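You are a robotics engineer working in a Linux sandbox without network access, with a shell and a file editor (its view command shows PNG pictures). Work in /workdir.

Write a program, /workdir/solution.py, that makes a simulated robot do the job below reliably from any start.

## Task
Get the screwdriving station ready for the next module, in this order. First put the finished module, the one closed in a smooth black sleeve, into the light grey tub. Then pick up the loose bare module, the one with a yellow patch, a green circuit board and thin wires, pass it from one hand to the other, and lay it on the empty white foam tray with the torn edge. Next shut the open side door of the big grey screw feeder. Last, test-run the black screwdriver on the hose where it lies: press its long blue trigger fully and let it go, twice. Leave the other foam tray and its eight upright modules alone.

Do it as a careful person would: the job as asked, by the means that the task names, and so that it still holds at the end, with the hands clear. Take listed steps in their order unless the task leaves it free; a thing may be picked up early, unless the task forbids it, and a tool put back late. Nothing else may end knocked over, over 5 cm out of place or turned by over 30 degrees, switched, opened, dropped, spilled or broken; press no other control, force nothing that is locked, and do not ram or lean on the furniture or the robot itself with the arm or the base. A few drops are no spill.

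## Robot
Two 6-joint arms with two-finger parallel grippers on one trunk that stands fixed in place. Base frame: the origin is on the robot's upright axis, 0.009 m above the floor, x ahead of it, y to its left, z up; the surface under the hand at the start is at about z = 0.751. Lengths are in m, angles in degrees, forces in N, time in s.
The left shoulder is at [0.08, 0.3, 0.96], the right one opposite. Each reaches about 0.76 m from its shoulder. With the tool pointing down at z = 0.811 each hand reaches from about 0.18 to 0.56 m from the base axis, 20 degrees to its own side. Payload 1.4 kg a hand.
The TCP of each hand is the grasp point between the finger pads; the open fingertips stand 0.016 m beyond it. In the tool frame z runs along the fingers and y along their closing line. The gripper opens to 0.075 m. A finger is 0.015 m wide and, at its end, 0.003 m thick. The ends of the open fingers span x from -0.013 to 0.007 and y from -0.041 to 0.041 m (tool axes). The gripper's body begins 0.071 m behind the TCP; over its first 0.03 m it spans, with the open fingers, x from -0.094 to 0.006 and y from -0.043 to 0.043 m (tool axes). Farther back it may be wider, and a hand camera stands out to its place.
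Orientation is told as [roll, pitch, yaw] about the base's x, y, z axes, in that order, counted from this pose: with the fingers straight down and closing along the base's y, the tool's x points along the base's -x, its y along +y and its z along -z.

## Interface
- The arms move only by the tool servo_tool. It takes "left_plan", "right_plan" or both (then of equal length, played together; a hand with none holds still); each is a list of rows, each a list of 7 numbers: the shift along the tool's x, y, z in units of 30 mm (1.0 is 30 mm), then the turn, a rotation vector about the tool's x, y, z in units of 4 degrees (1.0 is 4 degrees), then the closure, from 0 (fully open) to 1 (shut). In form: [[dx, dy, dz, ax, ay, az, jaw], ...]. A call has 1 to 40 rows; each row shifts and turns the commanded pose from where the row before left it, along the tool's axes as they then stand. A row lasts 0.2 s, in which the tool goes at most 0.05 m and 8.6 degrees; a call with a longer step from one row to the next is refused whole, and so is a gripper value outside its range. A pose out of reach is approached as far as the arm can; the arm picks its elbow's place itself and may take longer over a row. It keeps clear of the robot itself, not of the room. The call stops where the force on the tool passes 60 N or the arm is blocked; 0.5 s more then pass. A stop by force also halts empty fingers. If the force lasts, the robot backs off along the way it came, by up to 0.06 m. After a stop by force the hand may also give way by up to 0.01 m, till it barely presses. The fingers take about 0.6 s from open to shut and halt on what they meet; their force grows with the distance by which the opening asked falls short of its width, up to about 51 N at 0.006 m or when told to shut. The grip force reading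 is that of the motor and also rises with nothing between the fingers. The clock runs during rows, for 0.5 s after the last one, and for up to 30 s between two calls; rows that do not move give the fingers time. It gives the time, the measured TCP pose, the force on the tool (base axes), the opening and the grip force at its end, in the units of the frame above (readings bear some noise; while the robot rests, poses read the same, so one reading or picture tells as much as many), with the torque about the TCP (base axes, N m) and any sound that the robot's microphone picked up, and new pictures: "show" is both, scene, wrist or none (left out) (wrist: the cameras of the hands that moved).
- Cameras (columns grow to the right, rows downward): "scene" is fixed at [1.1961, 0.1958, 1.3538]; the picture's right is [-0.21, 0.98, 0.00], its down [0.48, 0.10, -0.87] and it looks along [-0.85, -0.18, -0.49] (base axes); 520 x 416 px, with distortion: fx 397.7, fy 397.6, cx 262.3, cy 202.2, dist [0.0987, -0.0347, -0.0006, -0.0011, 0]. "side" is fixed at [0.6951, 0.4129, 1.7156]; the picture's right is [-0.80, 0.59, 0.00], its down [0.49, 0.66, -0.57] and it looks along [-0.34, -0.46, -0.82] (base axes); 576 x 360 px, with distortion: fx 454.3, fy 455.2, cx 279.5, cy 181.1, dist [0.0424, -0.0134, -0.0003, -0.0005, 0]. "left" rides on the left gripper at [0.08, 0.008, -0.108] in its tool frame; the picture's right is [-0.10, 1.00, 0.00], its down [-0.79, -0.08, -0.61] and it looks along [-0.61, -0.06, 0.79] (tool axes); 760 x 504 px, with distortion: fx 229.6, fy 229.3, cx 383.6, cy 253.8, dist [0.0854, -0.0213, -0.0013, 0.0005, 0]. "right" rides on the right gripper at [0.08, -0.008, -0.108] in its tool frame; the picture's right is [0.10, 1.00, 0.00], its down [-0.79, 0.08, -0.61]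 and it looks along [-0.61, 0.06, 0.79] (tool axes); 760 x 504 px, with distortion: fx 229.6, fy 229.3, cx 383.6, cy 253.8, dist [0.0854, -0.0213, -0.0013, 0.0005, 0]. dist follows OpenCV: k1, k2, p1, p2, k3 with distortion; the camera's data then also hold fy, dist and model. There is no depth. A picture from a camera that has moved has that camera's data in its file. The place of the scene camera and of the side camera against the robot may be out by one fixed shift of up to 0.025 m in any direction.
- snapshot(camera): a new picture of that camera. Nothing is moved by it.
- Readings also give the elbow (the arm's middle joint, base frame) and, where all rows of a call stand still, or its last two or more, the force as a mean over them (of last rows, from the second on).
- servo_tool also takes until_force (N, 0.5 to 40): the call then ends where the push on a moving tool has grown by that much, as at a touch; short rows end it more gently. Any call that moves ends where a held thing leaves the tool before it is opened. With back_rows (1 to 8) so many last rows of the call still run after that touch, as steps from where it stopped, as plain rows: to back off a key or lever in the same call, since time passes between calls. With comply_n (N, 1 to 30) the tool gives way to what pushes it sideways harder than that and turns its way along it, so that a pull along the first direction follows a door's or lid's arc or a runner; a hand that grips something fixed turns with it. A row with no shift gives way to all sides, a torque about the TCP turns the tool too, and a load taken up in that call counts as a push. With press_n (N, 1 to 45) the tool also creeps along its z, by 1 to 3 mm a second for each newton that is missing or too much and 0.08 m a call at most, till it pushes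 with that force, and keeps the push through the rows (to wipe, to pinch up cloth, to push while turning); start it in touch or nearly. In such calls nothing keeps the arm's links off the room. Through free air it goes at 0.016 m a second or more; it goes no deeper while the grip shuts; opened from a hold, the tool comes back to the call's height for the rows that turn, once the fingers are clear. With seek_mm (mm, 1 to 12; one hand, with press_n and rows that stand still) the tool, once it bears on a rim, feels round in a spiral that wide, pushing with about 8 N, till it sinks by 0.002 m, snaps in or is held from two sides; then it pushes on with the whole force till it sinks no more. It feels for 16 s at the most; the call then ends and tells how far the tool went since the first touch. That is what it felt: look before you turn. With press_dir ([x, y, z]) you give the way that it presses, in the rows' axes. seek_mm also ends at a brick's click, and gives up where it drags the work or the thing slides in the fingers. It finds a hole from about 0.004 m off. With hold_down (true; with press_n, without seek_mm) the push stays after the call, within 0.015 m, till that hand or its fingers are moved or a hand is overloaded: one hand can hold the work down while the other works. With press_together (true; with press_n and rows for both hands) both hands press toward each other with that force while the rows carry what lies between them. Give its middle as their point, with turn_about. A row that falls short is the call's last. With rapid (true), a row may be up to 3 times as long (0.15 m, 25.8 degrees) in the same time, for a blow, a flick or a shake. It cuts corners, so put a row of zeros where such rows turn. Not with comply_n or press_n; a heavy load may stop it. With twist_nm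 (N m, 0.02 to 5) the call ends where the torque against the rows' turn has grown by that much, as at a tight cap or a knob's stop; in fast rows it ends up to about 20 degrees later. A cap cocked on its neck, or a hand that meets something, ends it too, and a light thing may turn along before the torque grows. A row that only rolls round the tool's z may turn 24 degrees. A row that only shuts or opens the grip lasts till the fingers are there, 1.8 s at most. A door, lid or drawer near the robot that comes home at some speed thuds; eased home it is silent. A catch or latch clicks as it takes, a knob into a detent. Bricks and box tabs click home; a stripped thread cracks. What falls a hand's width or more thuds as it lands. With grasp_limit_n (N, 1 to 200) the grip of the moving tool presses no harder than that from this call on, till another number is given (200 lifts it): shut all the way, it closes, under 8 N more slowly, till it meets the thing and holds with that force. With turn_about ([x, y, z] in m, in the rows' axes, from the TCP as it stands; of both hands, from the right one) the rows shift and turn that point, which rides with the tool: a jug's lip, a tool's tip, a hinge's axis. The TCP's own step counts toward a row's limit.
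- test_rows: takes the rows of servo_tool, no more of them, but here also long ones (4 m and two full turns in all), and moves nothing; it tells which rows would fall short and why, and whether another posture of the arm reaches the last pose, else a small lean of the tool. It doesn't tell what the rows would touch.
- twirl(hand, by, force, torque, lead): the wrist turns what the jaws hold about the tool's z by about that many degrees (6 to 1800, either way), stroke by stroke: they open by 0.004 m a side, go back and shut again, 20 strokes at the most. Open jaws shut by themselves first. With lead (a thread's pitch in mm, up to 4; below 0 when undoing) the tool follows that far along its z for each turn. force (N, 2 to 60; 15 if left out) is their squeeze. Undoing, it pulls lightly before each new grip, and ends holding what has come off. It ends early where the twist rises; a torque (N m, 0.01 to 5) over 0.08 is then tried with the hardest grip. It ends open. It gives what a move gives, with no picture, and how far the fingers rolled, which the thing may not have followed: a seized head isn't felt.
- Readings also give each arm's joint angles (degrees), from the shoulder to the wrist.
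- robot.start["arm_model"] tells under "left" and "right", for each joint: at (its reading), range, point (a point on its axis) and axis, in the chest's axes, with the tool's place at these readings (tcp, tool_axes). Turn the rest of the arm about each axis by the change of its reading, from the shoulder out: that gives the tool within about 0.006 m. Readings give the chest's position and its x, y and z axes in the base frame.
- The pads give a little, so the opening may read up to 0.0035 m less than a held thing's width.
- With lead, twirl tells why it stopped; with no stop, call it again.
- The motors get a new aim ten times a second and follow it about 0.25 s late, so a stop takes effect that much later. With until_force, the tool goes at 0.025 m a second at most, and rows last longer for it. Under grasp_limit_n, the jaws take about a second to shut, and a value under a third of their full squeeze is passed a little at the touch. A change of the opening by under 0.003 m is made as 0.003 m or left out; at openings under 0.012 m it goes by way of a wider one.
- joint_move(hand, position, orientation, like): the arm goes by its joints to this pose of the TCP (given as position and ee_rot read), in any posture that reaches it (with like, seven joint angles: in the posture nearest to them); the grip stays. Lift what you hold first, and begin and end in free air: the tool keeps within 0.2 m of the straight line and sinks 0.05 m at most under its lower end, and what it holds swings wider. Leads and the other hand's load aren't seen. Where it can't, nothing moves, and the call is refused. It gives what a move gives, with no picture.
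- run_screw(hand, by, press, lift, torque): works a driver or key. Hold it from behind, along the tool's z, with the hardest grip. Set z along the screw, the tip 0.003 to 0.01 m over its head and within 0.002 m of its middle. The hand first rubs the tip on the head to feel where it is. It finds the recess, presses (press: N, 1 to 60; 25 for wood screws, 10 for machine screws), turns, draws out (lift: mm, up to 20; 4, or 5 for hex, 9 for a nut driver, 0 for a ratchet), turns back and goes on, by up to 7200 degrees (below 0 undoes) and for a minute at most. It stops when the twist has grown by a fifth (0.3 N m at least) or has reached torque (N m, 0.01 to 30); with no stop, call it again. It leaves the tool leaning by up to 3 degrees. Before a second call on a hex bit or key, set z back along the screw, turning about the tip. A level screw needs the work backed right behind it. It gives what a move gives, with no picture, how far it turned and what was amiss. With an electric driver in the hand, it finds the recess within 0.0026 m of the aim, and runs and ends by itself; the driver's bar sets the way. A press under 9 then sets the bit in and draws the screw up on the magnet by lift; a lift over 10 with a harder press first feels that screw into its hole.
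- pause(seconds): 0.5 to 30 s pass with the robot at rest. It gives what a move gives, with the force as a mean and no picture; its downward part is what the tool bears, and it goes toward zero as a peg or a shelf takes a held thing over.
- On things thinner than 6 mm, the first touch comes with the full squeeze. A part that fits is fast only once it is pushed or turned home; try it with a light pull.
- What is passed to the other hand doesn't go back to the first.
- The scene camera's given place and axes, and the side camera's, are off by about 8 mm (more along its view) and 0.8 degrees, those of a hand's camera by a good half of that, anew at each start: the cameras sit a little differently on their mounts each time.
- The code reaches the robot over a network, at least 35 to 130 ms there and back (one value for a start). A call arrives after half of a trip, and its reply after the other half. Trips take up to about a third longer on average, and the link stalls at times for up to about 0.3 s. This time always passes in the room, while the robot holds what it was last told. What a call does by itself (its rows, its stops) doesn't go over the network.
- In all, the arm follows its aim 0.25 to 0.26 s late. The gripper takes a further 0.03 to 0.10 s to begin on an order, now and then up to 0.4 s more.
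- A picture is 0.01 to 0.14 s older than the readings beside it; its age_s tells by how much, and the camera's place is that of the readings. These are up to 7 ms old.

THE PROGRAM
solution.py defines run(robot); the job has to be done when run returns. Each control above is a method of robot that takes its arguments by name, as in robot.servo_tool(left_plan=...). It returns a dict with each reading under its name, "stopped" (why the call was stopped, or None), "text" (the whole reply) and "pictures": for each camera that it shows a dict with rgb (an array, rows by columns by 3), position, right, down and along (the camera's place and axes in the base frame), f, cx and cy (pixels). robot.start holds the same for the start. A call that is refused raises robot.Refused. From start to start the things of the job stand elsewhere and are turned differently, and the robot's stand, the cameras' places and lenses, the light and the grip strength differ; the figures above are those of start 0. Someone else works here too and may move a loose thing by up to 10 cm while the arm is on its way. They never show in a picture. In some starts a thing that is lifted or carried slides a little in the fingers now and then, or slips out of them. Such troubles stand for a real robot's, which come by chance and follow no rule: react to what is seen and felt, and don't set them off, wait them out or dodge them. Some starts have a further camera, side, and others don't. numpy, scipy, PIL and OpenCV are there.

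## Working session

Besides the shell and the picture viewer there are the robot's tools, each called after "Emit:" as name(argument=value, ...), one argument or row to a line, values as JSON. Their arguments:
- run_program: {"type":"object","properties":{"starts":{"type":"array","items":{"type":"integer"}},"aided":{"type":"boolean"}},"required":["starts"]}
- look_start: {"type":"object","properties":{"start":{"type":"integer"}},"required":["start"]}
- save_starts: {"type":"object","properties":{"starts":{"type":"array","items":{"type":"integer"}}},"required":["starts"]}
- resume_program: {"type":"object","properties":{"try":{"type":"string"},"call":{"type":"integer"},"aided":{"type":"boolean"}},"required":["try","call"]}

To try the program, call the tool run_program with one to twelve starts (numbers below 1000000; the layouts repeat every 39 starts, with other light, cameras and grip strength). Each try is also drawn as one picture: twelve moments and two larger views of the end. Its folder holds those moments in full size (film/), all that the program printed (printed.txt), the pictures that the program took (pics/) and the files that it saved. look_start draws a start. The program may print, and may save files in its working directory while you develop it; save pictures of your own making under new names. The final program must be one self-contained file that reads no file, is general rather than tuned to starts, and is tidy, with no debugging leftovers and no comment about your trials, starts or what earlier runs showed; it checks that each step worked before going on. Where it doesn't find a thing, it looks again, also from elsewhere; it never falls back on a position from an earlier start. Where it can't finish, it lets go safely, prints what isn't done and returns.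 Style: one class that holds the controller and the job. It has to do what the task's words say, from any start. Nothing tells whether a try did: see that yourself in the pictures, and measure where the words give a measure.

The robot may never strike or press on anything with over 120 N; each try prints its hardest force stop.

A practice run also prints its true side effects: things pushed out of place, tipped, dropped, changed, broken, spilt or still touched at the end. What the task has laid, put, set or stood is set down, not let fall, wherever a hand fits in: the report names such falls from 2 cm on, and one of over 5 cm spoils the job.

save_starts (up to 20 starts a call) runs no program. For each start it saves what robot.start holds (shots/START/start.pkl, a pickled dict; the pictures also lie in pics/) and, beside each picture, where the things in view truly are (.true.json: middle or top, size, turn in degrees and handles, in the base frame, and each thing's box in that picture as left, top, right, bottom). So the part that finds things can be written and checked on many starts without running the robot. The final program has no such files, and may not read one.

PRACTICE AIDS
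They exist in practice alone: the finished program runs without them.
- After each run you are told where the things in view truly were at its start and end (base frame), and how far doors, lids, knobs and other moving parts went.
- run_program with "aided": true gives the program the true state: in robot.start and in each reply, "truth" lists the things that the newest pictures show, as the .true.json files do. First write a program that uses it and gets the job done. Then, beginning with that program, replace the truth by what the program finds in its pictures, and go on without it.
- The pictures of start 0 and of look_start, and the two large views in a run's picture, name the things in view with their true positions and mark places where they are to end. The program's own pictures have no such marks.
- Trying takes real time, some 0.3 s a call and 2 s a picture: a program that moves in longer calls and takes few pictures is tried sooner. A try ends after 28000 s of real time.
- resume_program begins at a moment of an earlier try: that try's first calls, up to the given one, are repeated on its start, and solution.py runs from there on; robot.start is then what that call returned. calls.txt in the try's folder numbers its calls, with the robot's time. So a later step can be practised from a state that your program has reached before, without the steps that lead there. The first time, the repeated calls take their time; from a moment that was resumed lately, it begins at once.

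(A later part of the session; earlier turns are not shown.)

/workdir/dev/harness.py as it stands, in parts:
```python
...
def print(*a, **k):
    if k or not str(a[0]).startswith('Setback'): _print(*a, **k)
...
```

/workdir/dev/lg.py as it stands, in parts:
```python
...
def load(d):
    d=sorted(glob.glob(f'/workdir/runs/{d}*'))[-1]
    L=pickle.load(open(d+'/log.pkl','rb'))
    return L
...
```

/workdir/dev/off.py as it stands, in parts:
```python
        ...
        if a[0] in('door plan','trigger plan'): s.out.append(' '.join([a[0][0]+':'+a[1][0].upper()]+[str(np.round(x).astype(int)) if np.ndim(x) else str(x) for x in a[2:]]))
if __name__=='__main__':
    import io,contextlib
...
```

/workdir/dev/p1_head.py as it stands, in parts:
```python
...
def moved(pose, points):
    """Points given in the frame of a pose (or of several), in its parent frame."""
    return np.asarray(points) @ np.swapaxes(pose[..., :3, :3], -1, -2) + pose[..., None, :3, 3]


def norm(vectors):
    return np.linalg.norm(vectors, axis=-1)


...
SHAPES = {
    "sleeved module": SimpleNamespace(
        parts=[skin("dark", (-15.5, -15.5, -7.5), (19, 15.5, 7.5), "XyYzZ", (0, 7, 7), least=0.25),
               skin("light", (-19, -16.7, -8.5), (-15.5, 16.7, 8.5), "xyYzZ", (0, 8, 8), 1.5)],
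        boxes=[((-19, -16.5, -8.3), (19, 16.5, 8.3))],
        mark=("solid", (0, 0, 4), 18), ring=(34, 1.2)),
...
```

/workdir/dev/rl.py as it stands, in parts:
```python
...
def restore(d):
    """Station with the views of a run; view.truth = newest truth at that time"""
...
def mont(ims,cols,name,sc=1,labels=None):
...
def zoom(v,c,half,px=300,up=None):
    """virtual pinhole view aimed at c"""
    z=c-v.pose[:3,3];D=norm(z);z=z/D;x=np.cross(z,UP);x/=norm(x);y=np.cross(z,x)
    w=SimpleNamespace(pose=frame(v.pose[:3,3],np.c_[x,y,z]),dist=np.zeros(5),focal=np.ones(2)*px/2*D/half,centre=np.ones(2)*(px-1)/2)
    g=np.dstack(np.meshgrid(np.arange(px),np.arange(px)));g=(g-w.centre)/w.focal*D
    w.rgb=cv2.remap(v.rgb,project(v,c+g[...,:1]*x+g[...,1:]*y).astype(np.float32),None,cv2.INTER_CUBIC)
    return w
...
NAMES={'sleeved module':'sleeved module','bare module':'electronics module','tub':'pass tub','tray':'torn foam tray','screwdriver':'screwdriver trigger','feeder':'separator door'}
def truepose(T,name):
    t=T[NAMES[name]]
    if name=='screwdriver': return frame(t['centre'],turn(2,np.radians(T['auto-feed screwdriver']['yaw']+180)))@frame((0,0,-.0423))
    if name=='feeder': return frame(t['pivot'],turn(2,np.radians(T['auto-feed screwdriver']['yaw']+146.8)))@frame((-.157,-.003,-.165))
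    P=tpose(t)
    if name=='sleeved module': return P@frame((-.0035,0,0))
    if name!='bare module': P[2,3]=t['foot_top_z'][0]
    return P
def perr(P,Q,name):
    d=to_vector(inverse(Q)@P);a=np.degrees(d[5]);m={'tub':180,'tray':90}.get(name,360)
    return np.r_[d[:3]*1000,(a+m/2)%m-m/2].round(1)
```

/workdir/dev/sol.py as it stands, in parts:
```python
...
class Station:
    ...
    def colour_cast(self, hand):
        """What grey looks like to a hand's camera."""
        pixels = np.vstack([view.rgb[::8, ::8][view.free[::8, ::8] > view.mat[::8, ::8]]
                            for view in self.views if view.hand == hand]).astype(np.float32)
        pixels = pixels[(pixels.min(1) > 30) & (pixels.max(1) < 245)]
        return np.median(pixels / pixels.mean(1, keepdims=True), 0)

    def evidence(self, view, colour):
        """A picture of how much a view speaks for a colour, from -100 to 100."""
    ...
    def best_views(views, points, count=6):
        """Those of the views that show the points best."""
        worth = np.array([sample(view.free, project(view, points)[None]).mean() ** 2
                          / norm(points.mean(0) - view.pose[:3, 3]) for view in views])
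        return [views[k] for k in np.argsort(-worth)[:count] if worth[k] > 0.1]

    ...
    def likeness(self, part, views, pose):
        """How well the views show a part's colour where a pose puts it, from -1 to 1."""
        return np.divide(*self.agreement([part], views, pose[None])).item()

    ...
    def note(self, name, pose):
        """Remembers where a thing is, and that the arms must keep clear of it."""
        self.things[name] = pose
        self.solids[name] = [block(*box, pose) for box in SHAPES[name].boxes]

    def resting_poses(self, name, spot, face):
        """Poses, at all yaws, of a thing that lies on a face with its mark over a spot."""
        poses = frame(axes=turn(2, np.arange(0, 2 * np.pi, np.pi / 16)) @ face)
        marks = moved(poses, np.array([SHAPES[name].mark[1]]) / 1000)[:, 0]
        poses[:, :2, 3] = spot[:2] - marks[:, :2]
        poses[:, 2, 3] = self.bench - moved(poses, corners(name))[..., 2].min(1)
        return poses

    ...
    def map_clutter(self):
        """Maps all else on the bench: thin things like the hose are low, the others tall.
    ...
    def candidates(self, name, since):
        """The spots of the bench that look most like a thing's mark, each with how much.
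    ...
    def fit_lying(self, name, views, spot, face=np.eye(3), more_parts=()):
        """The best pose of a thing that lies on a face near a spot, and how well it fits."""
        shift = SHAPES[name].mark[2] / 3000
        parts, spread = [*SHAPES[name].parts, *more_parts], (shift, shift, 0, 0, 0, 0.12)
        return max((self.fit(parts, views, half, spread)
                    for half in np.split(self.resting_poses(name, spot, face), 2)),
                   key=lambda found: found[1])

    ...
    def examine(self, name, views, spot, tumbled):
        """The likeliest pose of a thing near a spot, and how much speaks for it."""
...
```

```bash
cd /workdir/dev; python3 rev.py '034*' | cut -c1-400; cat ../runs/034_start510/say.txt | cut -c1-170 | tail -120
```

```text
== 034_start432
   c.sleev 0.87/1; grip 35,3,35; c.tub 0.83/4; h.sleev 1.9; c.bare 0.79/1; in hand 0.92,0.88; c.tray 0.85/2; h.bare 0.63,0.63,0.6,0.57,0.57,0.61,0.6,0.59; door 37/1.20,-2/1.05; c.screw 0.92/5
   :!! fault mode 5 ('bare module', False, 'travel', 2)
   85 v25 t188:!! FAULT at 87 8 12
   85 v25 t188:!! the bare module is not in the left hand None
   93 v26 t209:!! the bare module is nowhere to be seen None
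   130:attempt>shut_door>servo_tool l F17 | 131:attempt>shut_door>servo_tool l F17 | 131:attempt>shut_door>servo_tool ['click']
== 034_start471
   c.sleev 0.85/1,0.87/2; grip 35,35,1,35; h.sleev 0.39,0.22,1.8; c.tub 0.84/2; c.bare 0.76/0; in hand 0.83,0.83; c.tray 0.81/3; h.bare 2.1; door 35/0.91,-3/0.96; c.screw 0.91/4
   :!! fault mode 0 ('sleeved module', None, 'travel', 1)
   51 v17 t106:!! FAULT at 52 9 20
   51 v17 t106:!! the sleeved module is not in the left hand None
   128:attempt>shut_door>servo_tool l F18 | 131:attempt>shut_door>servo_tool ['click']
== 034_start510
   c.sleev 0.83/1; grip 35,2,34,34,34,2,34; c.tub 0.89/4; h.sleev 1.7; c.bare 0.54/5,0.36/2,0.76/1,0.73/0,0.39/4; h.bare 0,0,0,0,0; in hand 0.92,0.9
   :!! fault mode 1 ('bare module', True, 'travel', 1)
   72 v21 t154:!! FAULT at 73 13 28
   72 v21 t154:!! the bare module is not in the right hand None
   169 v43 t367:!! the tray is nowhere to be seen None
   189 v52 t449:!! the tray is nowhere to be seen None
   213 v63 t521:!! the tray is nowhere to be seen None
   237 v74 t593:!! the tray is nowhere to be seen None
   261 v85 t666:!! the tray is nowhere to be seen None
   183:locate>look_at>servo_tool r F18 | 262:look_closely>look_at>servo_tool r F17 | 266:locate>look_at>servo_tool r F17 | 279:locate>look_at>servo_tool r F16
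== 034_start563
   c.sleev 0.86/0; grip 33,35,2,34; c.tub 0.81/3; h.sleev 2; c.bare 0.91/1,0.7/2; h.bare 0,2.2; in hand 0.94,0.9; c.tray 0.82/10; door 44/1.00,-2/1.16; c.screw 0.94/0
   :!! fault mode 2 ('bare module', False, 'travel', 1)
   64 v21 t148:!! FAULT at 65 7 17
   64 v21 t148:!! the bare module is not in the right hand None
   118:attempt>shut_door>servo_tool ['click']
== 034_start601
   c.sleev 0.83/1; grip 33,2,2,35; c.tub 0.84/9; h.sleev 1.5; c.bare 0.45/4,0.44/4; h.bare 0,2; in hand 0.87,0.8; c.tray 0.9/6; door 39/1.10,0/1.18; c.screw 0.91/0
   :!! fault mode 3 ('bare module', True, 'pick', 1)
   65 v21 t130:!! FAULT at 76 2 6
   65 v21 t130:!! the bare module is not in the left hand None
   126:attempt>shut_door>servo_tool l F17 | 128:attempt>shut_door>servo_tool ['click']
== 034_start633
   c.sleev 0.78/0; grip 32,2,34,34,2,35; c.tub 0.92/2; h.sleev 1.5; c.bare 0.68/5,0.47/7,0.76/3,0.75/2,0.46/2; h.bare 0,0,0,0,0,1.5; in hand 0.91,0.91; c.tray 0.84/4; door 38/0.95,-2/0.72,1/0.82; c.screw 0.91/2
   :!! fault mode 4 ('bare module', True, 'travel', 0)
   68 v21 t137:!! FAULT at 69 2 6
   68 v21 t137:!! the bare module is not in the left hand None
   77 v25 t158:!! the bare module is not where it was None
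   177:attempt>shut_door>servo_tool ['click']
  !! fault mode 1 ('bare module', True, 'travel', 1)
[34 v14 t42] locate screwdriver
   cand screwdriver [ 0.438 -0.264] 0.88 1.19
[34 v14 t42] locate feeder
   cand feeder [ 0.538 -0.326] 0.92 1.29
[34 v14 t42] locate tray
   cand tray [0.67 0.04] 0.98 1.19
   cand tray [0.672 0.038] 0.98 1.05
[40 v16 t76] locate tub
   cand tub [0.376 0.248] 1.02 1.33
[40 v16 t76] locate sleeved module
   cand sleeved module [ 0.356 -0.096] 1.26 1.2
[40 v16 t76] locate bare module
   cand bare module [0.466 0.092] 1.23 1.06
[40 v16 t76] locate sleeved module
   cand sleeved module [ 0.356 -0.096] 1.26 1.2
[40 v16 t76] pick left
   confirm sleeved module 0.83 1.4 0.71
   grip left 0.0348 0.031
[51 v17 t108] locate tub
   cand tub [0.376 0.248] 1.02 1.32
[51 v17 t108] lay_down left tub
   confirm tub 0.89 4.3 0.94
[56 v18 t120] locate sleeved module
   in holder sleeved module 1.6750799857930256
[60 v20 t128] locate bare module
   cand bare module [0.466 0.092] 1.22 1.09
[60 v20 t128] pick right
   confirm bare module 0.54 5.0 0.57
   grip right 0.0021 0.002
[72 v21 t154] hand_over right
  !! FAULT at 73 13 28
  !! the bare module is not in the right hand None
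[73 v21 t161] locate bare module
   in holder bare module 0.0
   faces [0.69 0.9  0.49 0.51 0.86]
   cand bare module [0.486 0.068] 1.59 1.0
   faces [0.43 0.53 0.5  0.64 0.56]
   faces [0.36 0.63 0.24 0.28 0.33]
   faces [0.73 0.88 0.81 0.83 0.9 ]
   cand bare module [0.166 0.012] 0.98 0.86
   faces [0.37 0.56 0.4  0.54 0.56]
   in holder bare module 0.0
   faces [0.59 0.73 0.46 0.58 0.77]
   cand bare module [0.486 0.07 ] 1.59 1.05
   faces [0.44 0.58 0.43 0.57 0.54]
   faces [0.69 0.88 0.79 0.83 0.9 ]
   cand bare module [0.166 0.016] 0.99 0.84
   faces [0.42 0.2  0.53 0.53 0.39]
   faces [0.41 0.6  0.38 0.47 0.57]
[81 v25 t177] pick right
   confirm bare module 0.36 1.5 0.0
   grip right 0.0345 0.034
[92 v26 t203] lay_down right
[96 v26 t215] locate bare module
   in holder bare module 0.0
   faces [0.43 0.78 0.49 0.51 0.84]
   cand bare module [ 0.302 -0.098] 1.58 1.17
   faces [0.62 0.66 0.57 0.61 0.62]
   faces [0.35 0.41 0.28 0.32 0.57]
   faces [-0.27 -0.42 -0.25 -0.24 -0.22]
   faces [1.06 1.04 0.99 0.99 1.03]
[104 v30 t227] pick right
   confirm bare module 0.76 1.1 0.0
   grip right 0.0345 0.034
[114 v31 t250] lay_down right
[118 v31 t260] locate bare module
   in holder bare module 0.0
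   faces [0.53 0.96 0.65 0.67 0.72]
   cand bare module [ 0.29  -0.082] 1.43 0.93
   faces [0.56 0.57 0.41 0.5  0.61]
   faces [0.24 0.28 0.24 0.29 0.46]
   faces [0.35 0.44 0.33 0.35 0.37]
   faces [-0.28 -0.41 -0.33 -0.23 -0.22]
[126 v35 t275] pick right
   confirm bare module 0.73 0.2 0.0
   grip right 0.0342 0.034
[134 v36 t295] lay_down right
[141 v36 t309] locate bare module
   in holder bare module 0.0
   faces [0.94 0.81 0.66 0.59 0.86]
   cand bare module [ 0.364 -0.032] 1.57 1.2
   faces [0.59 0.83 0.72 0.75 0.83]
   faces [0.55 0.53 0.38 0.47 0.63]
   faces [-0.29 -0.33 -0.29 -0.32 -0.32]
   faces [0.61 0.84 0.74 0.79 0.84]
[145 v38 t319] pick right
   confirm bare module 0.39 3.8 0.91
   grip right 0.0015 0.002
[156 v39 t341] hand_over right
   in hand 0.92 [ 0.0008 -0.     -0.0007  0.0055  0.0038  0.0018]
   in hand 0.9 [ 0.0007  0.     -0.0008 -0.001   0.0058 -0.0288]
   grip left 0.0345 0.034
[169 v43 t367] locate tray
  !! the tray is nowhere to be seen None
[189 v52 t449] locate tray
  !! the tray is nowhere to be seen None
[213 v63 t521] locate tray
  !! the tray is nowhere to be seen None
[237 v74 t593] locate tray
  !! the tray is nowhere to be seen None
[261 v85 t666] locate tray
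  !! the tray is nowhere to be seen None
[285 v96 t734] finish
[285 v96 t734] lay_down left
cpu 179.634405754 546484 451592
```

```bash
cd /workdir/dev && cat rl.py | head -80; cat reg.py
```

```text
import pickle,glob,sys,os
from sol import *
np.set_printoptions(precision=4,suppress=True,linewidth=200)
def rdir(d): return sorted(glob.glob(f'/workdir/runs/{d}'))[-1] if glob.glob(f'/workdir/runs/{d}') else sorted(glob.glob(f'/workdir/runs/{d}*'))[-1]
def log(d): return pickle.load(open(rdir(d)+'/log.pkl','rb'))
def dec(r):
    r=dict(r)
    if r.get('pictures'): r['pictures']={k:{**p,'rgb':np.ascontiguousarray(cv2.imdecode(p['rgb'],1)[:,:,::-1])} for k,p in r['pictures'].items()}
    return r
def tr(r): return {t['name']:t for t in r.get('truth',[])}
def restore(d):
    """Station with the views of a run; view.truth = newest truth at that time"""
    L=log(d);S=pickle.load(open(rdir(d)+'/state.pkl','rb'))
    st=Station(SimpleNamespace(start=dec(L[0][1]),Refused=KeyError));st.L=L
    st.arms,st.bench,st.things,st.solids,st.matches=S['arms'],S['bench'],S['things'],S['solids'],S['matches']
    T={};k=0
    for i,(n,r,kw,_) in enumerate(L):
        T.update(tr(r))
        if n=='snapshot' and kw['camera'] in SIDE and k<len(S['views']):
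            v=SimpleNamespace(**S['views'][k]);k+=1;v.rgb=dec(r)['pictures'][kw['camera']]['rgb'];H,W=v.rgb.shape[:2]
            for m in('free','mat'): setattr(v,m,np.unpackbits(getattr(v,m))[:H*W].reshape(H,W))
            v.evidence=None;v.truth=dict(T);v.call=i;st.views.append(v)
    st.truth=T
    return st
def mont(ims,cols,name,sc=1,labels=None):
    ims=[cv2.resize(i,None,fx=sc,fy=sc,interpolation=cv2.INTER_CUBIC if sc>1 else cv2.INTER_AREA) for i in ims]
    H=max(i.shape[0] for i in ims);W=max(i.shape[1] for i in ims)
    out=np.zeros((H*((len(ims)+cols-1)//cols),W*cols,3),np.uint8)
    for k,i in enumerate(ims):
        if i.ndim==2: i=np.dstack([i]*3)
        i=np.ascontiguousarray(i)
        if labels is not None: cv2.putText(i,str(labels[k]),(3,14),0,0.45,(255,255,0),1,cv2.LINE_AA)
        out[k//cols*H:k//cols*H+i.shape[0],k%cols*W:k%cols*W+i.shape[1]]=i
    cv2.imwrite('/workdir/v/'+name+'.png',out[:,:,::-1])
def zoom(v,c,half,px=300,up=None):
    """virtual pinhole view aimed at c"""
    z=c-v.pose[:3,3];D=norm(z);z=z/D;x=np.cross(z,UP);x/=norm(x);y=np.cross(z,x)
    w=SimpleNamespace(pose=frame(v.pose[:3,3],np.c_[x,y,z]),dist=np.zeros(5),focal=np.ones(2)*px/2*D/half,centre=np.ones(2)*(px-1)/2)
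    g=np.dstack(np.meshgrid(np.arange(px),np.arange(px)));g=(g-w.centre)/w.focal*D
    w.rgb=cv2.remap(v.rgb,project(v,c+g[...,:1]*x+g[...,1:]*y).astype(np.float32),None,cv2.INTER_CUBIC)
    return w
def drawbox(im,v,pose,lo,hi,col=(255,0,255)):
    P=moved(pose,np.array(list(product(*zip(lo,hi)))))
    for a in range(8):
        for b in (1,2,4):
            if not a&b: cv2.polylines(im,[(project(v,np.linspace(P[a],P[a|b],12))*16).astype(np.int32)],False,col,1,cv2.LINE_AA,4)
def tpose(t): return frame(t['centre'],turn(2,np.radians(t['yaw'])))
def gam(im,g=.6): return ((im/255.)**g*255).astype(np.uint8)
def ortho(V,pose,ax,at,rx,ry,res,tick=.01,g=.6):
    a,b=np.meshgrid(np.arange(rx[0],rx[1],res),np.arange(ry[1],ry[0],-res))
    P=np.zeros(a.shape+(3,));o=[k for k in range(3) if k!=ax];P[...,o[0]]=a;P[...,o[1]]=b;P[...,ax]=at
    P=P@pose[:3,:3].T+pose[:3,3];S=0;W=1e-6
    for v in V:
        p=project(v,P).astype(np.float32);w=cv2.remap(v.free.astype(np.float32),p,None,1)[...,None]
        S=S+w*cv2.remap(v.rgb,p,None,cv2.INTER_CUBIC);W=W+w
    im=gam(S/W,g);ov=im.copy()
    for x in np.arange(np.ceil(rx[0]/tick),rx[1]/tick):
        u=int((x*tick-rx[0])/res);cv2.line(ov,(u,0),(u,9999),(0,255,255));cv2.putText(im,'%d'%round(x*tick*1000),(u-8,10),0,.35,(255,255,0));cv2.putText(ov,'%d'%round(x*tick*1000),(u-8,10),0,.35,(255,255,0))
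    for y in np.arange(np.ceil(ry[0]/tick),ry[1]/tick):
        u=int((ry[1]-y*tick)/res);cv2.line(ov,(0,u),(9999,u),(0,255,255));cv2.putText(im,'%d'%round(y*tick*1000),(0,u),0,.35,(255,255,0));cv2.putText(ov,'%d'%round(y*tick*1000),(0,u),0,.35,(255,255,0))
    return cv2.addWeighted(im,.75,ov,.25,0)
def nearest(st,name,k=5):
    C=[]
    for v in st.views:
        t=v.truth[name];c=np.array(t['centre']);p=project(v,c).astype(int)
        if 40<p[0]<720 and 40<p[1]<480 and v.free[p[1],p[0]]: C.append((norm(c-v.pose[:3,3]),v))
    return [v for _,v in sorted(C,key=lambda a:a[0])[:k]]

NAMES={'sleeved module':'sleeved module','bare module':'electronics module','tub':'pass tub','tray':'torn foam tray','screwdriver':'screwdriver trigger','feeder':'separator door'}
def truepose(T,name):
    t=T[NAMES[name]]
    if name=='screwdriver': return frame(t['centre'],turn(2,np.radians(T['auto-feed screwdriver']['yaw']+180)))@frame((0,0,-.0423))
    if name=='feeder': return frame(t['pivot'],turn(2,np.radians(T['auto-feed screwdriver']['yaw']+146.8)))@frame((-.157,-.003,-.165))
    P=tpose(t)
    if name=='sleeved module': return P@frame((-.0035,0,0))
    if name!='bare module': P[2,3]=t['foot_top_z'][0]
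    return P
def perr(P,Q,name):
    d=to_vector(inverse(Q)@P);a=np.degrees(d[5]);m={'tub':180,'tray':90}.get(name,360)
    return np.r_[d[:3]*1000,(a+m/2)%m-m/2].round(1)
# replays every module locate of logged runs: merit of the true candidate and of the best false one
from rl import *
import re
ims=[];lab=[]
for d in sys.argv[1:]:
  for D in sorted(glob.glob(f'/workdir/runs/{d}')):
    if not os.path.exists(D+'/state.pkl'): continue
    st=restore(os.path.basename(D));V=st.views;st.views=V[:14];[st.note(k,tpose(V[13].truth[NAMES[k]])) for k in HOLDERS];st.map_clutter();o=[]
    ev=[re.match(r'\[\d+ v(\d+) t\d+\] (.*)',l) for l in open(D+'/say.txt')];ev=[(int(m[1]),m[2]) for m in ev if m]
    for (a,w),(b,_) in zip(ev,ev[1:]):
        name=w[7:]
        if name not in HOLDERS or b-a>5: continue
        T=V[b-1].truth;t=T[NAMES[name]];since=b-1
        while since and norm(np.subtract(V[since-1].truth[NAMES[name]]['centre'],t['centre']))<.003: since-=1
        if since: since=min(max(since,a),b-1)
        for k in HOLDERS: st.note(k,tpose(T[NAMES[k]]))
        st.views=V[:b];c=[];st.trace=lambda *x: x[0]=='cand' and c.append((norm(x[2]-t['centre'][:2])<.04,x[-1]))
        cands=st.candidates;L=list(cands(name,since));P=st.things[name];face=1
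        for one in L:
            st.candidates=lambda *x:[one]
            if st.find(name,since,bool(since)) and c[-1][0]: face=st.things[name][2,2]
            if (not c[-1][0] or face<.5) and c[-1][1]>.74 and 'V' in os.environ:
                m=st.mark(name);vs=st.best_views(st.views[since:],moved(st.things[name],SHAPES[name].parts[0].points));r=st.mat_around(name,st.things[name])
                seen=np.max([sample(v.free,project(v,moved(st.things[name],r.points))[None])[0] for v in vs],0).mean() if vs else 0
                if vs: ims.append(gam(zoom(vs[0],m,.08,160).rgb,.7));lab.append(f'{name[0]}{c[-1][1]:.1f} n{len(vs)} s{seen:.1f} d{norm(m-vs[0].pose[:3,3]):.2f}')
            st.note(name,P)
        st.candidates=cands
        o.append(f"{name[0]}{'*'*bool(since)} {max([m for k,m in c if k],default=0):.1f}/{max([m for k,m in c if not k],default=0):.1f}{'' if face>.5 else 'TUMB%d'%t['tilt']}")
    print(os.path.basename(D),', '.join(o),flush=True)
if ims: mont(ims[:24],6,'o',labels=lab)
```

View /workdir/runs/034_start510/film.png

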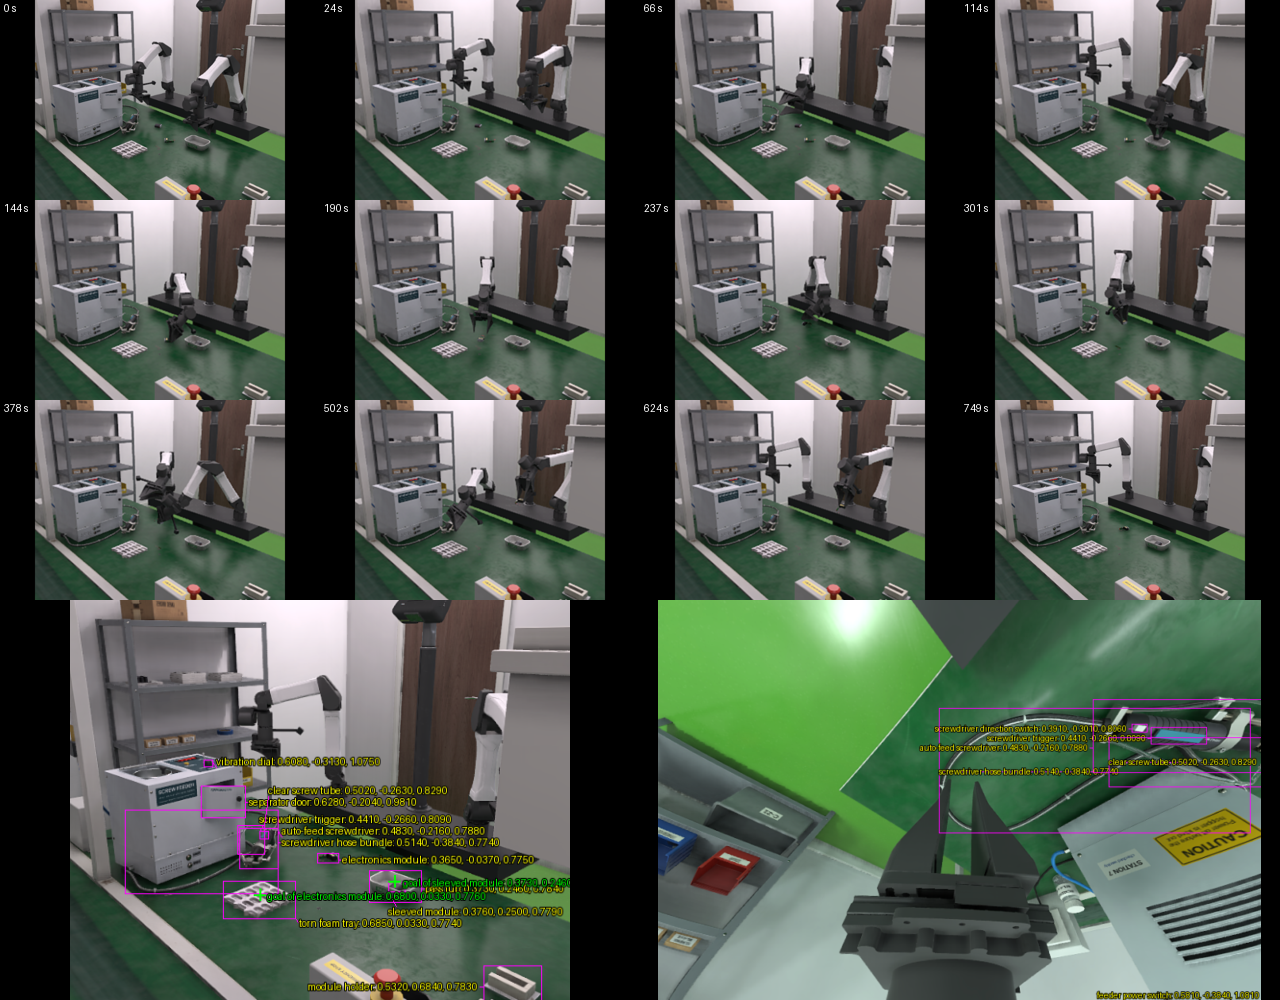

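```bash
cd /workdir/dev && cat > t510.py <<'EOF'
from rl import *
st=restore('034_start510');V=st.views
st.trace=lambda *a: print('   ',*a)
for n in (14,16,21,43,45,52):
    st.views=V[:n]
    for v in V: v.evidence=None
    print(n,[(s[:2].round(3),round(float(k),2)) for s,k in st.candidates('tray',0)], st.colour_cast('left'),st.colour_cast('right'))
    P=truepose(V[n-1].truth,'tray');sh=SHAPES['tray']
    vs=st.best_views(st.views,moved(P,sh.parts[0].points))
    pose,m=st.fit_lying('tray',vs,P[:3,3])
    print('  views',[V.index(v) if 0 else [k for k,x in enumerate(V) if x is v][0] for v in vs],round(m,2),[round(st.likeness(p,vs,pose),2) for p in sh.parts],perr(pose,P,'tray'))
    print('   each',[[round(st.likeness(p,[v],pose),2) for p in sh.parts] for v in vs])
ims=[]
for v in vs:
    w=zoom(v,P[:3,3],.11,200);ims.append(w.rgb)
for c in('light','slotted'):
  for v in vs:
    u=SimpleNamespace(**vars(v));u.rgb=np.dstack([(st.evidence(v,c)+100).astype(np.uint8)]*3);ims.append(zoom(u,P[:3,3],.11,200).rgb)
mont(ims,6,'o')
print({k:p[:3,3] for k,p in st.things.items()})
EOF
python3 t510.py
```

```text
14 [(array([0.67 , 0.042]), 0.98)] [0.9897 1.0376 0.9735] [0.9051 1.0456 1.05  ]
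  views [4, 3, 13, 10, 5, 7] 0.71 [0.98, 0.16] [ 4.1  5.   1.7 -0.4]
   each [[0.99, -0.65], [0.94, 0.11], [0.99, 0.9], [0.99, 0.95], [0.99, -0.94], [0.97, 0.98]]
16 [(array([0.672, 0.042]), 0.98)] [0.9906 1.0363 0.9736] [0.9055 1.0459 1.049 ]
  views [14, 15, 4, 3, 13, 10] 0.66 [0.98, 0.03] [3.7 3.9 1.7 0. ]
   each [[0.98, -0.86], [0.98, 0.55], [0.99, -0.65], [0.94, 0.1], [0.99, 0.9], [0.99, 0.95]]
21 [(array([0.67 , 0.042]), 0.97)] [0.9904 1.037  0.9734] [0.9062 1.0465 1.0476]
  views [14, 15, 4, 18, 3, 13] 0.67 [0.98, 0.05] [ 3.8  4.1  1.7 -0.2]
   each [[0.98, -0.86], [0.99, 0.54], [0.99, -0.65], [0.98, 0.97], [0.94, 0.11], [0.99, 0.9]]
43 [(array([0.67, 0.04]), 0.96)] [0.9902 1.0375 0.9735] [0.9077 1.0458 1.0455]
  views [14, 25, 27, 34, 15, 4] 0.52 [0.96, -0.39] [3.5 3.9 1.7 0.1]
   each [[0.98, -0.86], [0.87, -0.86], [0.91, -0.6], [0.94, -0.84], [0.98, 0.55], [0.99, -0.65]]
45 [(array([0.67, 0.04]), 0.97)] [0.9902 1.0375 0.9735] [0.9081 1.046  1.045 ]
  views [14, 25, 44, 43, 27, 34] 0.39 [0.96, -0.77] [ 2.9  3.7  1.7 -0.2]
   each [[0.99, -0.86], [0.87, -0.86], [0.99, -0.65], [0.99, -0.8], [0.91, -0.6], [0.94, -0.84]]
52 [(array([0.672, 0.04 ]), 0.97)] [0.9902 1.0372 0.9739] [0.9108 1.0468 1.0409]
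  views [46, 50, 14, 25, 47, 44] 0.45 [0.98, -0.51] [ 3.2  4.   1.7 -0.2]
   each [[0.99, -0.67], [1.0, -0.38], [0.99, -0.86], [0.87, -0.86], [0.97, -0.13], [0.99, -0.65]]
{'screwdriver': array([ 0.4419, -0.2608,  0.7681]), 'feeder': array([ 0.5214, -0.2471,  0.7681]), 'tray': array([0.6807, 0.0336, 0.768 ]), 'tub': array([0.3765, 0.2503, 0.7682]), 'sleeved module': array([0.3615, 0.2609, 0.7802]), 'bare module': array([ 0.3706, -0.0342,  0.7822])}
```

View /workdir/v/o.png

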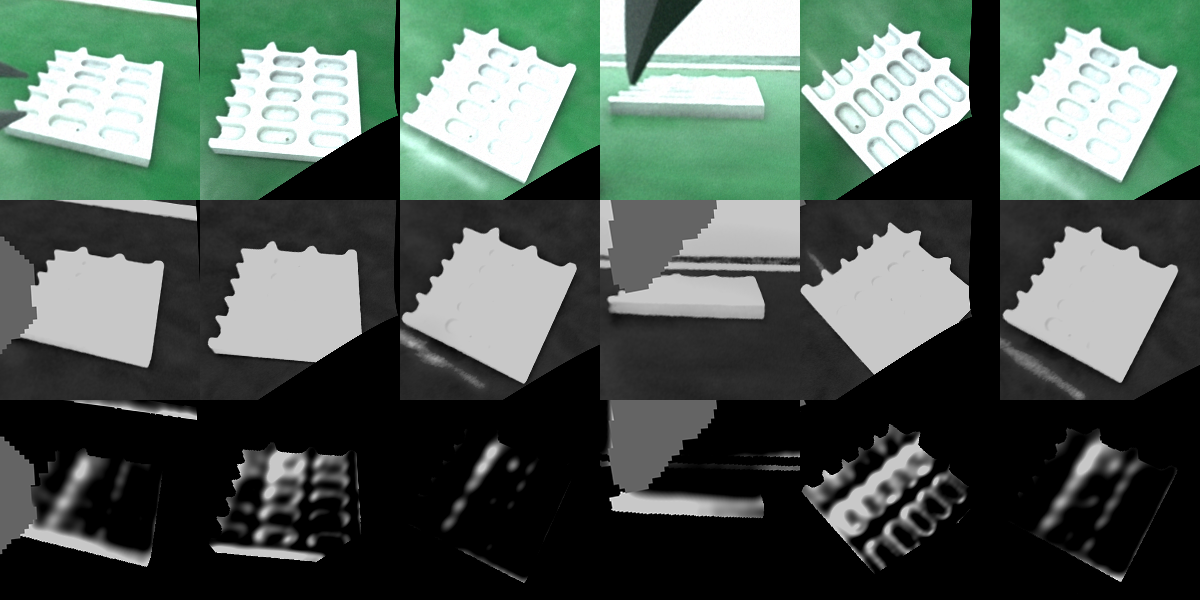

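```bash
cd /workdir/dev; ls -d ../runs/*/state.pkl | sed 's/.*runs\///;s/\/state.pkl//' | tr '\n' ' '; du -sh ../runs; df -h /workdir | tail -1
cat > mar.py <<'EOF'
# margins of the survey over logged runs: merit true / best false, and the parts' likeness over their least
from rl import *
def one(D,ns=(14,16),names=('screwdriver','feeder','tray','tub','sleeved module','bare module')):
    st=restore(os.path.basename(D));V=st.views;o=[]
    for n in ns:
        st.views=V[:n];st.things={};st.solids={'trunk':st.solids['trunk']};st.map_clutter()
        for name in names:
            c=[];st.trace=lambda *x: x[0]=='cand' and c.append((x[-1],x[2]))
            cands=st.candidates;L=cands(name,0);best=None
            for k in L:
                pose,m=st.examine(name,st.views,k[0],False);c.append((m+.4*k[1],pose,k[0]))
            c.sort(key=lambda x:-x[0])
            if not c: o.append(name+' NONE');continue
            m,pose,spot=c[0];st.note(name,pose);sh=SHAPES[name]
            vs=st.best_views(st.views,moved(st.resting_poses(name,spot,np.eye(3))[0],sh.parts[0].points))
            lk=[st.likeness(p,vs,pose)-p.least for p in sh.parts if p.least>-1]
            T=V[n-1].truth;err=norm(perr(pose,truepose(T,name),name)[:2]) if NAMES[name] in T else -1
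            false=[x[0] for x in c if norm(x[2]-spot)>.04]
            o.append((n,name,round(m-(.74 if sh.ring else .88),2),round(m-max(false,default=0),2),np.round(lk,2).tolist(),round(err)))
    return o
if __name__=='__main__':
    Ds={}
    for D in sorted(glob.glob('/workdir/runs/*/state.pkl')):
        D=os.path.dirname(D);b=os.path.basename(D)
        if int(b[:3])>=int(sys.argv[2]): Ds[b.split('start')[-1]]=D
    R={}
    for D in list(Ds.values())[int(sys.argv[1])::2]:
        try: R[os.path.basename(D)]=one(D,(16,))
        except Exception as e: print(D,repr(e))
    pickle.dump(R,open(f'/tmp/mar{sys.argv[1]}.pkl','wb'))
EOF
cat > marv.py <<'EOF'
import pickle,numpy as np
R={};[R.update(pickle.load(open(f'/tmp/mar{k}.pkl','rb'))) for k in(0,1)];print(len(R))
for k,v in R.items():
    if any(isinstance(x,str) for x in v): print(k,[x for x in v if isinstance(x,str)])
for name in ('screwdriver','feeder','tray','tub','sleeved module','bare module'):
    rows=[(k.split('start')[1],x) for k,v in R.items() for x in v if x[1]==name];print(name)
    cols={'merit':lambda x:x[2],'lead':lambda x:x[3],'-err':lambda x:-x[5]}
    for j in range(len(rows[0][1][4])): cols[f'part{j}']=lambda x,j=j:x[4][j]
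    for c,f in cols.items():
        s=sorted(rows,key=lambda r:f(r[1]));print('   ',c,'med',f(s[len(s)//2][1]),' '.join(f'{f(x)}({k})' for k,x in s[:5]))
EOF
export OMP_NUM_THREADS=1 OPENBLAS_NUM_THREADS=1; (timeout 570 python3 mar.py 0 12 & timeout 570 python3 mar.py 1 12; wait); python3 marv.py
```

```text
007_start0 007_start11 008_start0 008_start2 008_start22 008_start31 009_start22 010_start1 010_start22 011_start1 011_start22 012_start1 012_start11 012_start2 012_start4 013_start10 013_start19 013_start29 013_start3 013_start31 013_start35 013_start5 013_start7 014_start10 014_start11 014_start2 014_start31 014_start35 015_start10 015_start35 016_start10 016_start35 016_start5 017_start10 017_start29 017_start35 017_start5 018_start10 019_start10 019_start29 019_start35 020_start10 020_start35 021_start10 021_start12 021_start13 021_start35 021_start41 021_start50 021_start68 021_start9 022_start10 022_start35 023_start13 023_start14 023_start15 023_start16 023_start17 023_start18 023_start21 023_start23 024_start10 024_start18 024_start2 024_start35 025_start24 025_start25 025_start26 025_start27 025_start28 025_start30 025_start32 025_start35 026_start25 026_start30 026_start32 026_start33 026_start34 026_start36 026_start37 026_start38 027_start78 027_start80 027_start81 027_start82 027_start83 027_start84 027_start85 027_start87 029_start237 029_start279 029_start364 029_start406 029_start453 029_start84 030_start247 030_start320 030_start364 030_start406 030_start453 030_start84 031_start1054 031_start1334 031_start1414 031_start1454 031_start1774 031_start1894 031_start2174 031_start2254 032_start1454 032_start315 032_start320 032_start432 032_start80 033_start258 033_start328 033_start432 033_start442 033_start453 034_start432 034_start471 034_start510 034_start563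 034_start601 034_start633 6.3G	../runs
/dev/vda        252G  8.4G   73G  11% /
70
024_start2 ['feeder NONE']
024_start10 ['feeder NONE']
screwdriver
    merit med 0.36 0.29(1) 0.3(1054) 0.3(1894) 0.31(247) 0.31(510)
    lead med 1.26 1.07(12) 1.17(1) 1.18(1054) 1.18(1894) 1.19(247)
    -err med -4 -8(78) -7(442) -7(26) -7(32) -6(14)
    part0 med 0.77 0.72(2) 0.72(23) 0.72(15) 0.72(21) 0.73(1054)
    part1 med 0.59 0.5(12) 0.5(279) 0.51(247) 0.52(30) 0.52(38)
feeder
    merit med 0.45 0.07(1894) 0.16(29) 0.17(41) 0.17(80) 0.19(68)
    lead med 1.34 0.01(23) 0.05(4) 0.7(13) 0.77(85) 0.95(34)
    -err med -5 -11(510) -10(78) -10(237) -10(471) -9(1)
    part0 med 0.62 -0.3(1894) 0.31(29) 0.35(68) 0.37(2174) 0.37(35)
    part1 med 0.68 -1.05(1894) 0.65(2254) 0.66(38) 0.67(41) 0.67(247)
tray
    merit med 0.43 0.17(510) 0.3(406) 0.33(82) 0.33(1774) 0.33(453)
    lead med 1.11 0.36(1894) 0.4(25) 0.49(1454) 0.5(30) 0.95(510)
    -err med -7 -13(25) -13(32) -12(29) -12(30) -12(36)
    part0 med 0.37 0.27(2) 0.31(10) 0.31(80) 0.31(1414) 0.31(364)
    part1 med 0.91 0.03(510) 0.59(315) 0.64(453) 0.65(406) 0.7(1774)
tub
    merit med 0.52 0.21(17) 0.27(31) 0.27(13) 0.3(2254) 0.36(34)
    lead med 1.3 0.81(1894) 0.95(17) 1.01(31) 1.01(13) 1.04(2254)
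    -err med -4 -8(1) -8(32) -7(84) -6(27) -6(36)
    part0 med 0.39 0.33(442) 0.34(31) 0.34(364) 0.35(247) 0.35(13)
sleeved module
    merit med 0.41 -0.77(1894) -0.19(247) -0.0(1774) 0.1(13) 0.18(1414)
    lead med 1.0 0.22(1894) 0.36(1334) 0.5(247) 0.52(1774) 0.55(1)
    -err med -4 -69(247) -7(25) -7(442) -7(32) -7(78)
    part0 med 0.46 -0.06(1894) 0.06(247) 0.37(10) 0.37(83) 0.38(5)
bare module
    merit med 0.49 -1.13(1894) -0.72(406) 0.06(453) 0.09(601) 0.17(17)
    lead med 1.8 0.13(1894) 0.61(406) 1.29(453) 1.35(601) 1.51(1414)
    -err med -3 -9(19) -7(1) -7(315) -7(510) -7(78)
    part0 med 0.9 -1.1(1894) -0.31(406) 0.22(453) 0.25(601) 0.48(510)
```

```bash
cd /workdir/dev && for r in 030_start406 033_start453 034_start601 031_start1894 031_start1774; do echo $r; head -32 ../runs/$r/say.txt | grep -E "locate|cand|pick|!!" | cut -c1-60 | tr '\n' ';' | sed 's/  */ /g;s/locate//g;s/module//g;s/screwdriver/sd/g' | cut -c1-900; echo; done
cat > t406.py <<'EOF'
from rl import *
ims=[];lab=[]
for d in ('030_start406','033_start453','034_start601','034_start510'):
    st=restore(d);V=st.views;st.views=V[:16];name='bare module'
    P=truepose(V[15].truth,name);sh=SHAPES[name]
    vs=st.best_views(st.views,moved(P,sh.parts[0].points))
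    pose,m=st.fit_lying(name,vs,moved(P,[(-.021,0,0)])[0]);print(d,perr(pose,P,name),m)
    for v in vs:
        ims.append(zoom(v,P[:3,3],.05,200).rgb);lab.append('%s %.2f %.2f'%(v.hand[0],norm(v.pose[:3,3]-P[:3,3]),st.likeness(sh.parts[0],[v],pose)))
mont(ims,6,'o',labels=lab)
EOF
python3 t406.py
```

```text
030_start406
 !! fault mode 4 ('bare ', True, 'travel', 0);[34 v14 t42]  sd; cand sd [ 0.44 -0.29] 0.92 0.86 1.22;[34 v14 t42]  feeder; cand feeder [ 0.526 -0.366] 1.14 0.9 1.36;[34 v14 t42]  tray; cand tray [ 0.736 -0.076] 0.81 0.87 1.19; cand tray [ 0.742 -0.078] 0.82 0.86 1.19;[40 v16 t76]  tub; cand tub [0.538 0.164] 1.02 0.95 1.34; cand tub [0.538 0.164] 1.02 0.97 1.35;[42 v17 t83]  sleeved ; cand sleeved  [ 0.35 -0.13] 1.24 0.74 1.08;[42 v17 t83]  bare ; cand bare  [0.36 0.06] 1.15 0.9 1.36;[44 v18 t91]  sleeved ; cand sleeved  [ 0.35 -0.13] 1.24 0.74 1.08;[44 v18 t91] pick left;[56 v19 t114]  tub; cand tub [0.538 0.164] 1.02 0.97 1.35;[62 v20 t128]  sleeved ;[66 v22 t134]  bare ; cand bare  [0.36 0.058] 1.55 0.88 1.48;[68 v23 t136] pick left;

033_start453
 !! fault mode 5 ('bare ', False, 'travel', 2);[34 v14 t42]  sd; cand sd [ 0.434 -0.298] 0.99 1.28;[34 v14 t42]  feeder; cand feeder [ 0.526 -0.37 ] 1.02 1.33;[34 v14 t42]  tray; cand tray [0.678 0.04 ] 0.9 1.29; cand tray [0.682 0.04 ] 0.91 1.21;[40 v16 t76]  tub; cand tub [0.494 0.124] 0.95 1.28;[40 v16 t76]  sleeved ; cand sleeved  [ 0.33 -0.144] 1.21 1.12;[40 v16 t76]  bare ;[40 v16 t76]  sleeved ; cand sleeved  [ 0.33 -0.144] 1.21 1.12;[40 v16 t76] pick left;[51 v17 t104]  tub; cand tub [0.494 0.124] 0.95 1.28;[56 v18 t116]  sleeved ;[60 v20 t121]  bare ;[60 v20 t121] pick right;

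034_start601
 !! fault mode 3 ('bare ', True, 'pick', 1);[34 v14 t41]  sd; cand sd [ 0.442 -0.292] 0.96 1.27;[34 v14 t41]  feeder; cand feeder [ 0.526 -0.366] 1.14 1.36;[34 v14 t41]  tray; cand tray [ 0.736 -0.076] 0.82 1.27; cand tray [ 0.742 -0.078] 0.83 1.26;[40 v16 t76]  tub; cand tub [0.538 0.164] 1.02 1.34; cand tub [0.54 0.164] 1.02 1.34;[42 v17 t83]  sleeved ; cand sleeved  [ 0.352 -0.13 ] 1.22 1.09;[42 v17 t83]  bare ; cand bare  [0.362 0.06 ] 1.15 0.85;[42 v17 t83]  sleeved ; cand sleeved  [ 0.352 -0.13 ] 1.22 1.09;[42 v17 t83] pick left;[54 v18 t110]  tub; cand tub [0.538 0.164] 1.02 1.34;[61 v19 t125]  sleeved ;[65 v21 t130]  bare ; cand bare  [0.362 0.06 ] 1.14 0.84;[65 v21 t130] pick left; !! FAULT at 76 2 6;

031_start1894
[34 v14 t44]  sd; cand sd [ 0.396 -0.118] 0.78 0.86 1.17;[34 v14 t44]  feeder; cand feeder [ 0.478 -0.192] 1.13 0.95 1.4;[34 v14 t44]  tray; cand tray [0.494 0.322] 1.0 0.51 0.91; cand tray [0.718 0.136] 0.86 0.94 1.28; cand tray [0.494 0.32 ] 1.0 0.51 0.92; cand tray [0.718 0.136] 0.87 0.93 1.27;[39 v16 t66]  tub; cand tub [0.482 0.314] 1.0 0.96 1.35;[39 v16 t66]  sleeved ; cand sleeved  [0.316 0.05 ] 1.25 0.7 1.06;[39 v16 t66]  bare ; cand bare  [0.452 0.158] 1.22 0.73 1.18;[39 v16 t66]  sleeved ; cand sleeved  [0.316 0.05 ] 1.25 0.7 1.06;[39 v16 t66] pick left;[49 v17 t94]  tub; cand tub [0.482 0.314] 1.0 0.96 1.35;[54 v18 t106]  sleeved ;[58 v20 t114]  bare ; cand bare  [0.452 0.158] 1.22 0.8 1.27;[58 v20 t114] pick right;

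031_start1774
[34 v14 t45]  sd; cand sd [ 0.448 -0.066] 0.86 0.86 1.2;[34 v14 t45]  feeder; cand feeder [ 0.534 -0.136] 1.14 0.89 1.35;[34 v14 t45]  tray; cand tray [0.74 0.17] 0.8 0.96 1.27; cand tray [0.746 0.17 ] 0.81 0.87 1.2;[39 v16 t67]  tub; cand tub [0.478 0.244] 1.0 0.91 1.3;[39 v16 t67]  sleeved ; cand sleeved  [0.118 0.262] 0.69 0.92 0.81;[41 v17 t78]  bare ; cand bare  [0.364 0.298] 1.13 0.79 1.09;[41 v17 t78]  sleeved ; cand sleeved  [0.356 0.096] 0.95 0.72 1.1;

030_start406 [-3.1 -0.4  2.1 -1.1] 0.17247706479763714
033_start453 [-0.2 -5.2 -0.1  1.7] 0.4572116028336268
034_start601 [-3.2 -1.4  1.4  0. ] 0.47323941706064376
034_start510 [ 1.  -6.6  2.4  0.9] 0.48344500928697437
```

View /workdir/v/o.png

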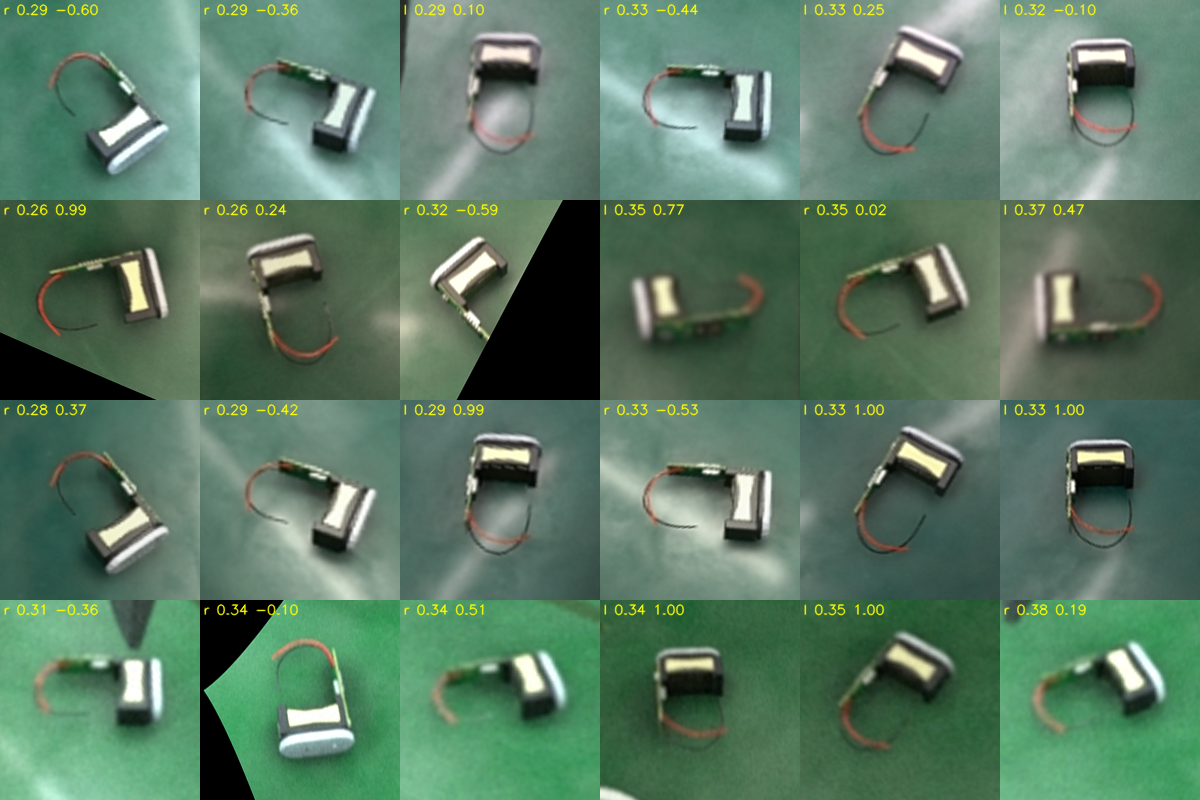

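```bash
cd /workdir/dev && cat > t1894.py <<'EOF'
from rl import *
st=restore('031_start1894');V=st.views;print(len(V),st.bench,{k:p[:3,3] for k,p in st.things.items()})
print(st.colour_cast('left'),st.colour_cast('right'))
st.views=V[:16];print(st.colour_cast('left'),st.colour_cast('right'))
ims=[v.rgb for v in (V[1],V[2],V[9],V[12])]+[(st.evidence(v,'solid')+100).astype(np.uint8) for v in (V[1],V[2],V[9],V[12])]
mont(ims,4,'o',.42)
EOF
python3 t1894.py; tail -22 ../runs/031_start1894/say.txt | cut -c1-120
```

```text
33 0.7705500347690051 {'screwdriver': array([ 0.3904, -0.1242,  0.7706]), 'feeder': array([ 0.4724, -0.1193,  0.7712]), 'tray': array([0.7377, 0.1351, 0.7702]), 'tub': array([0.4784, 0.3098, 0.7711]), 'sleeved module': array([0.4702, 0.3196, 0.7832]), 'bare module': array([0.7516, 0.1555, 0.793 ])}
[1.0455 0.9671 0.9876] [1.0355 1.0076 0.9526]
[1.0457 0.9671 0.9874] [1.0345 1.0079 0.9527]
[69 v21 t137] hand_over right
   in hand 0.93 [ 0.0016 -0.0009  0.0003 -0.0033  0.0061 -0.0047]
   in hand 0.9 [ 0.0009 -0.0016  0.0004 -0.0748  0.0374 -0.0712]
   grip left 0.0346 0.034
[83 v25 t162] locate tray
   cand tray [0.72  0.138] 0.86 0.92 1.26
[83 v25 t162] lay_down left tray
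   confirm tray 0.83 7.4 0.87
[90 v26 t181] locate bare module
   in holder bare module 2.7264044372805807
[94 v28 t187] shut_door
   door 32.0 0.006 -0.002 1.3013062 [0.1 0.  0.  0.  0.  0.5 1.1 1.3 0.4 0.  0.  0.  0.  0.  0.  0.  0.  0.  0.  0.  0. 
   door plan left 0.25 [-70.  90.   0.] 0.095 0.25 0.45
[105 v30 t215] shut_door
   door -1.0 0.004 -0.002 1.2120223 [1.2 1.1 0.4 0.  0.  0.  0.  0.  0.  0.  0.  0.  0.  0.  0.  0.  0.  0.  0.  0.  0. 
[109 v32 t220] test_screwdriver
[109 v32 t220] locate screwdriver
   cand screwdriver [ 0.398 -0.118] 0.8 0.85 1.17
   trigger plan right 1.29 [190.   0. -90.]
   confirm screwdriver 0.92 1.4 0.93
[153 v33 t292] finish
cpu 41.770847745999994 438500 247532
```

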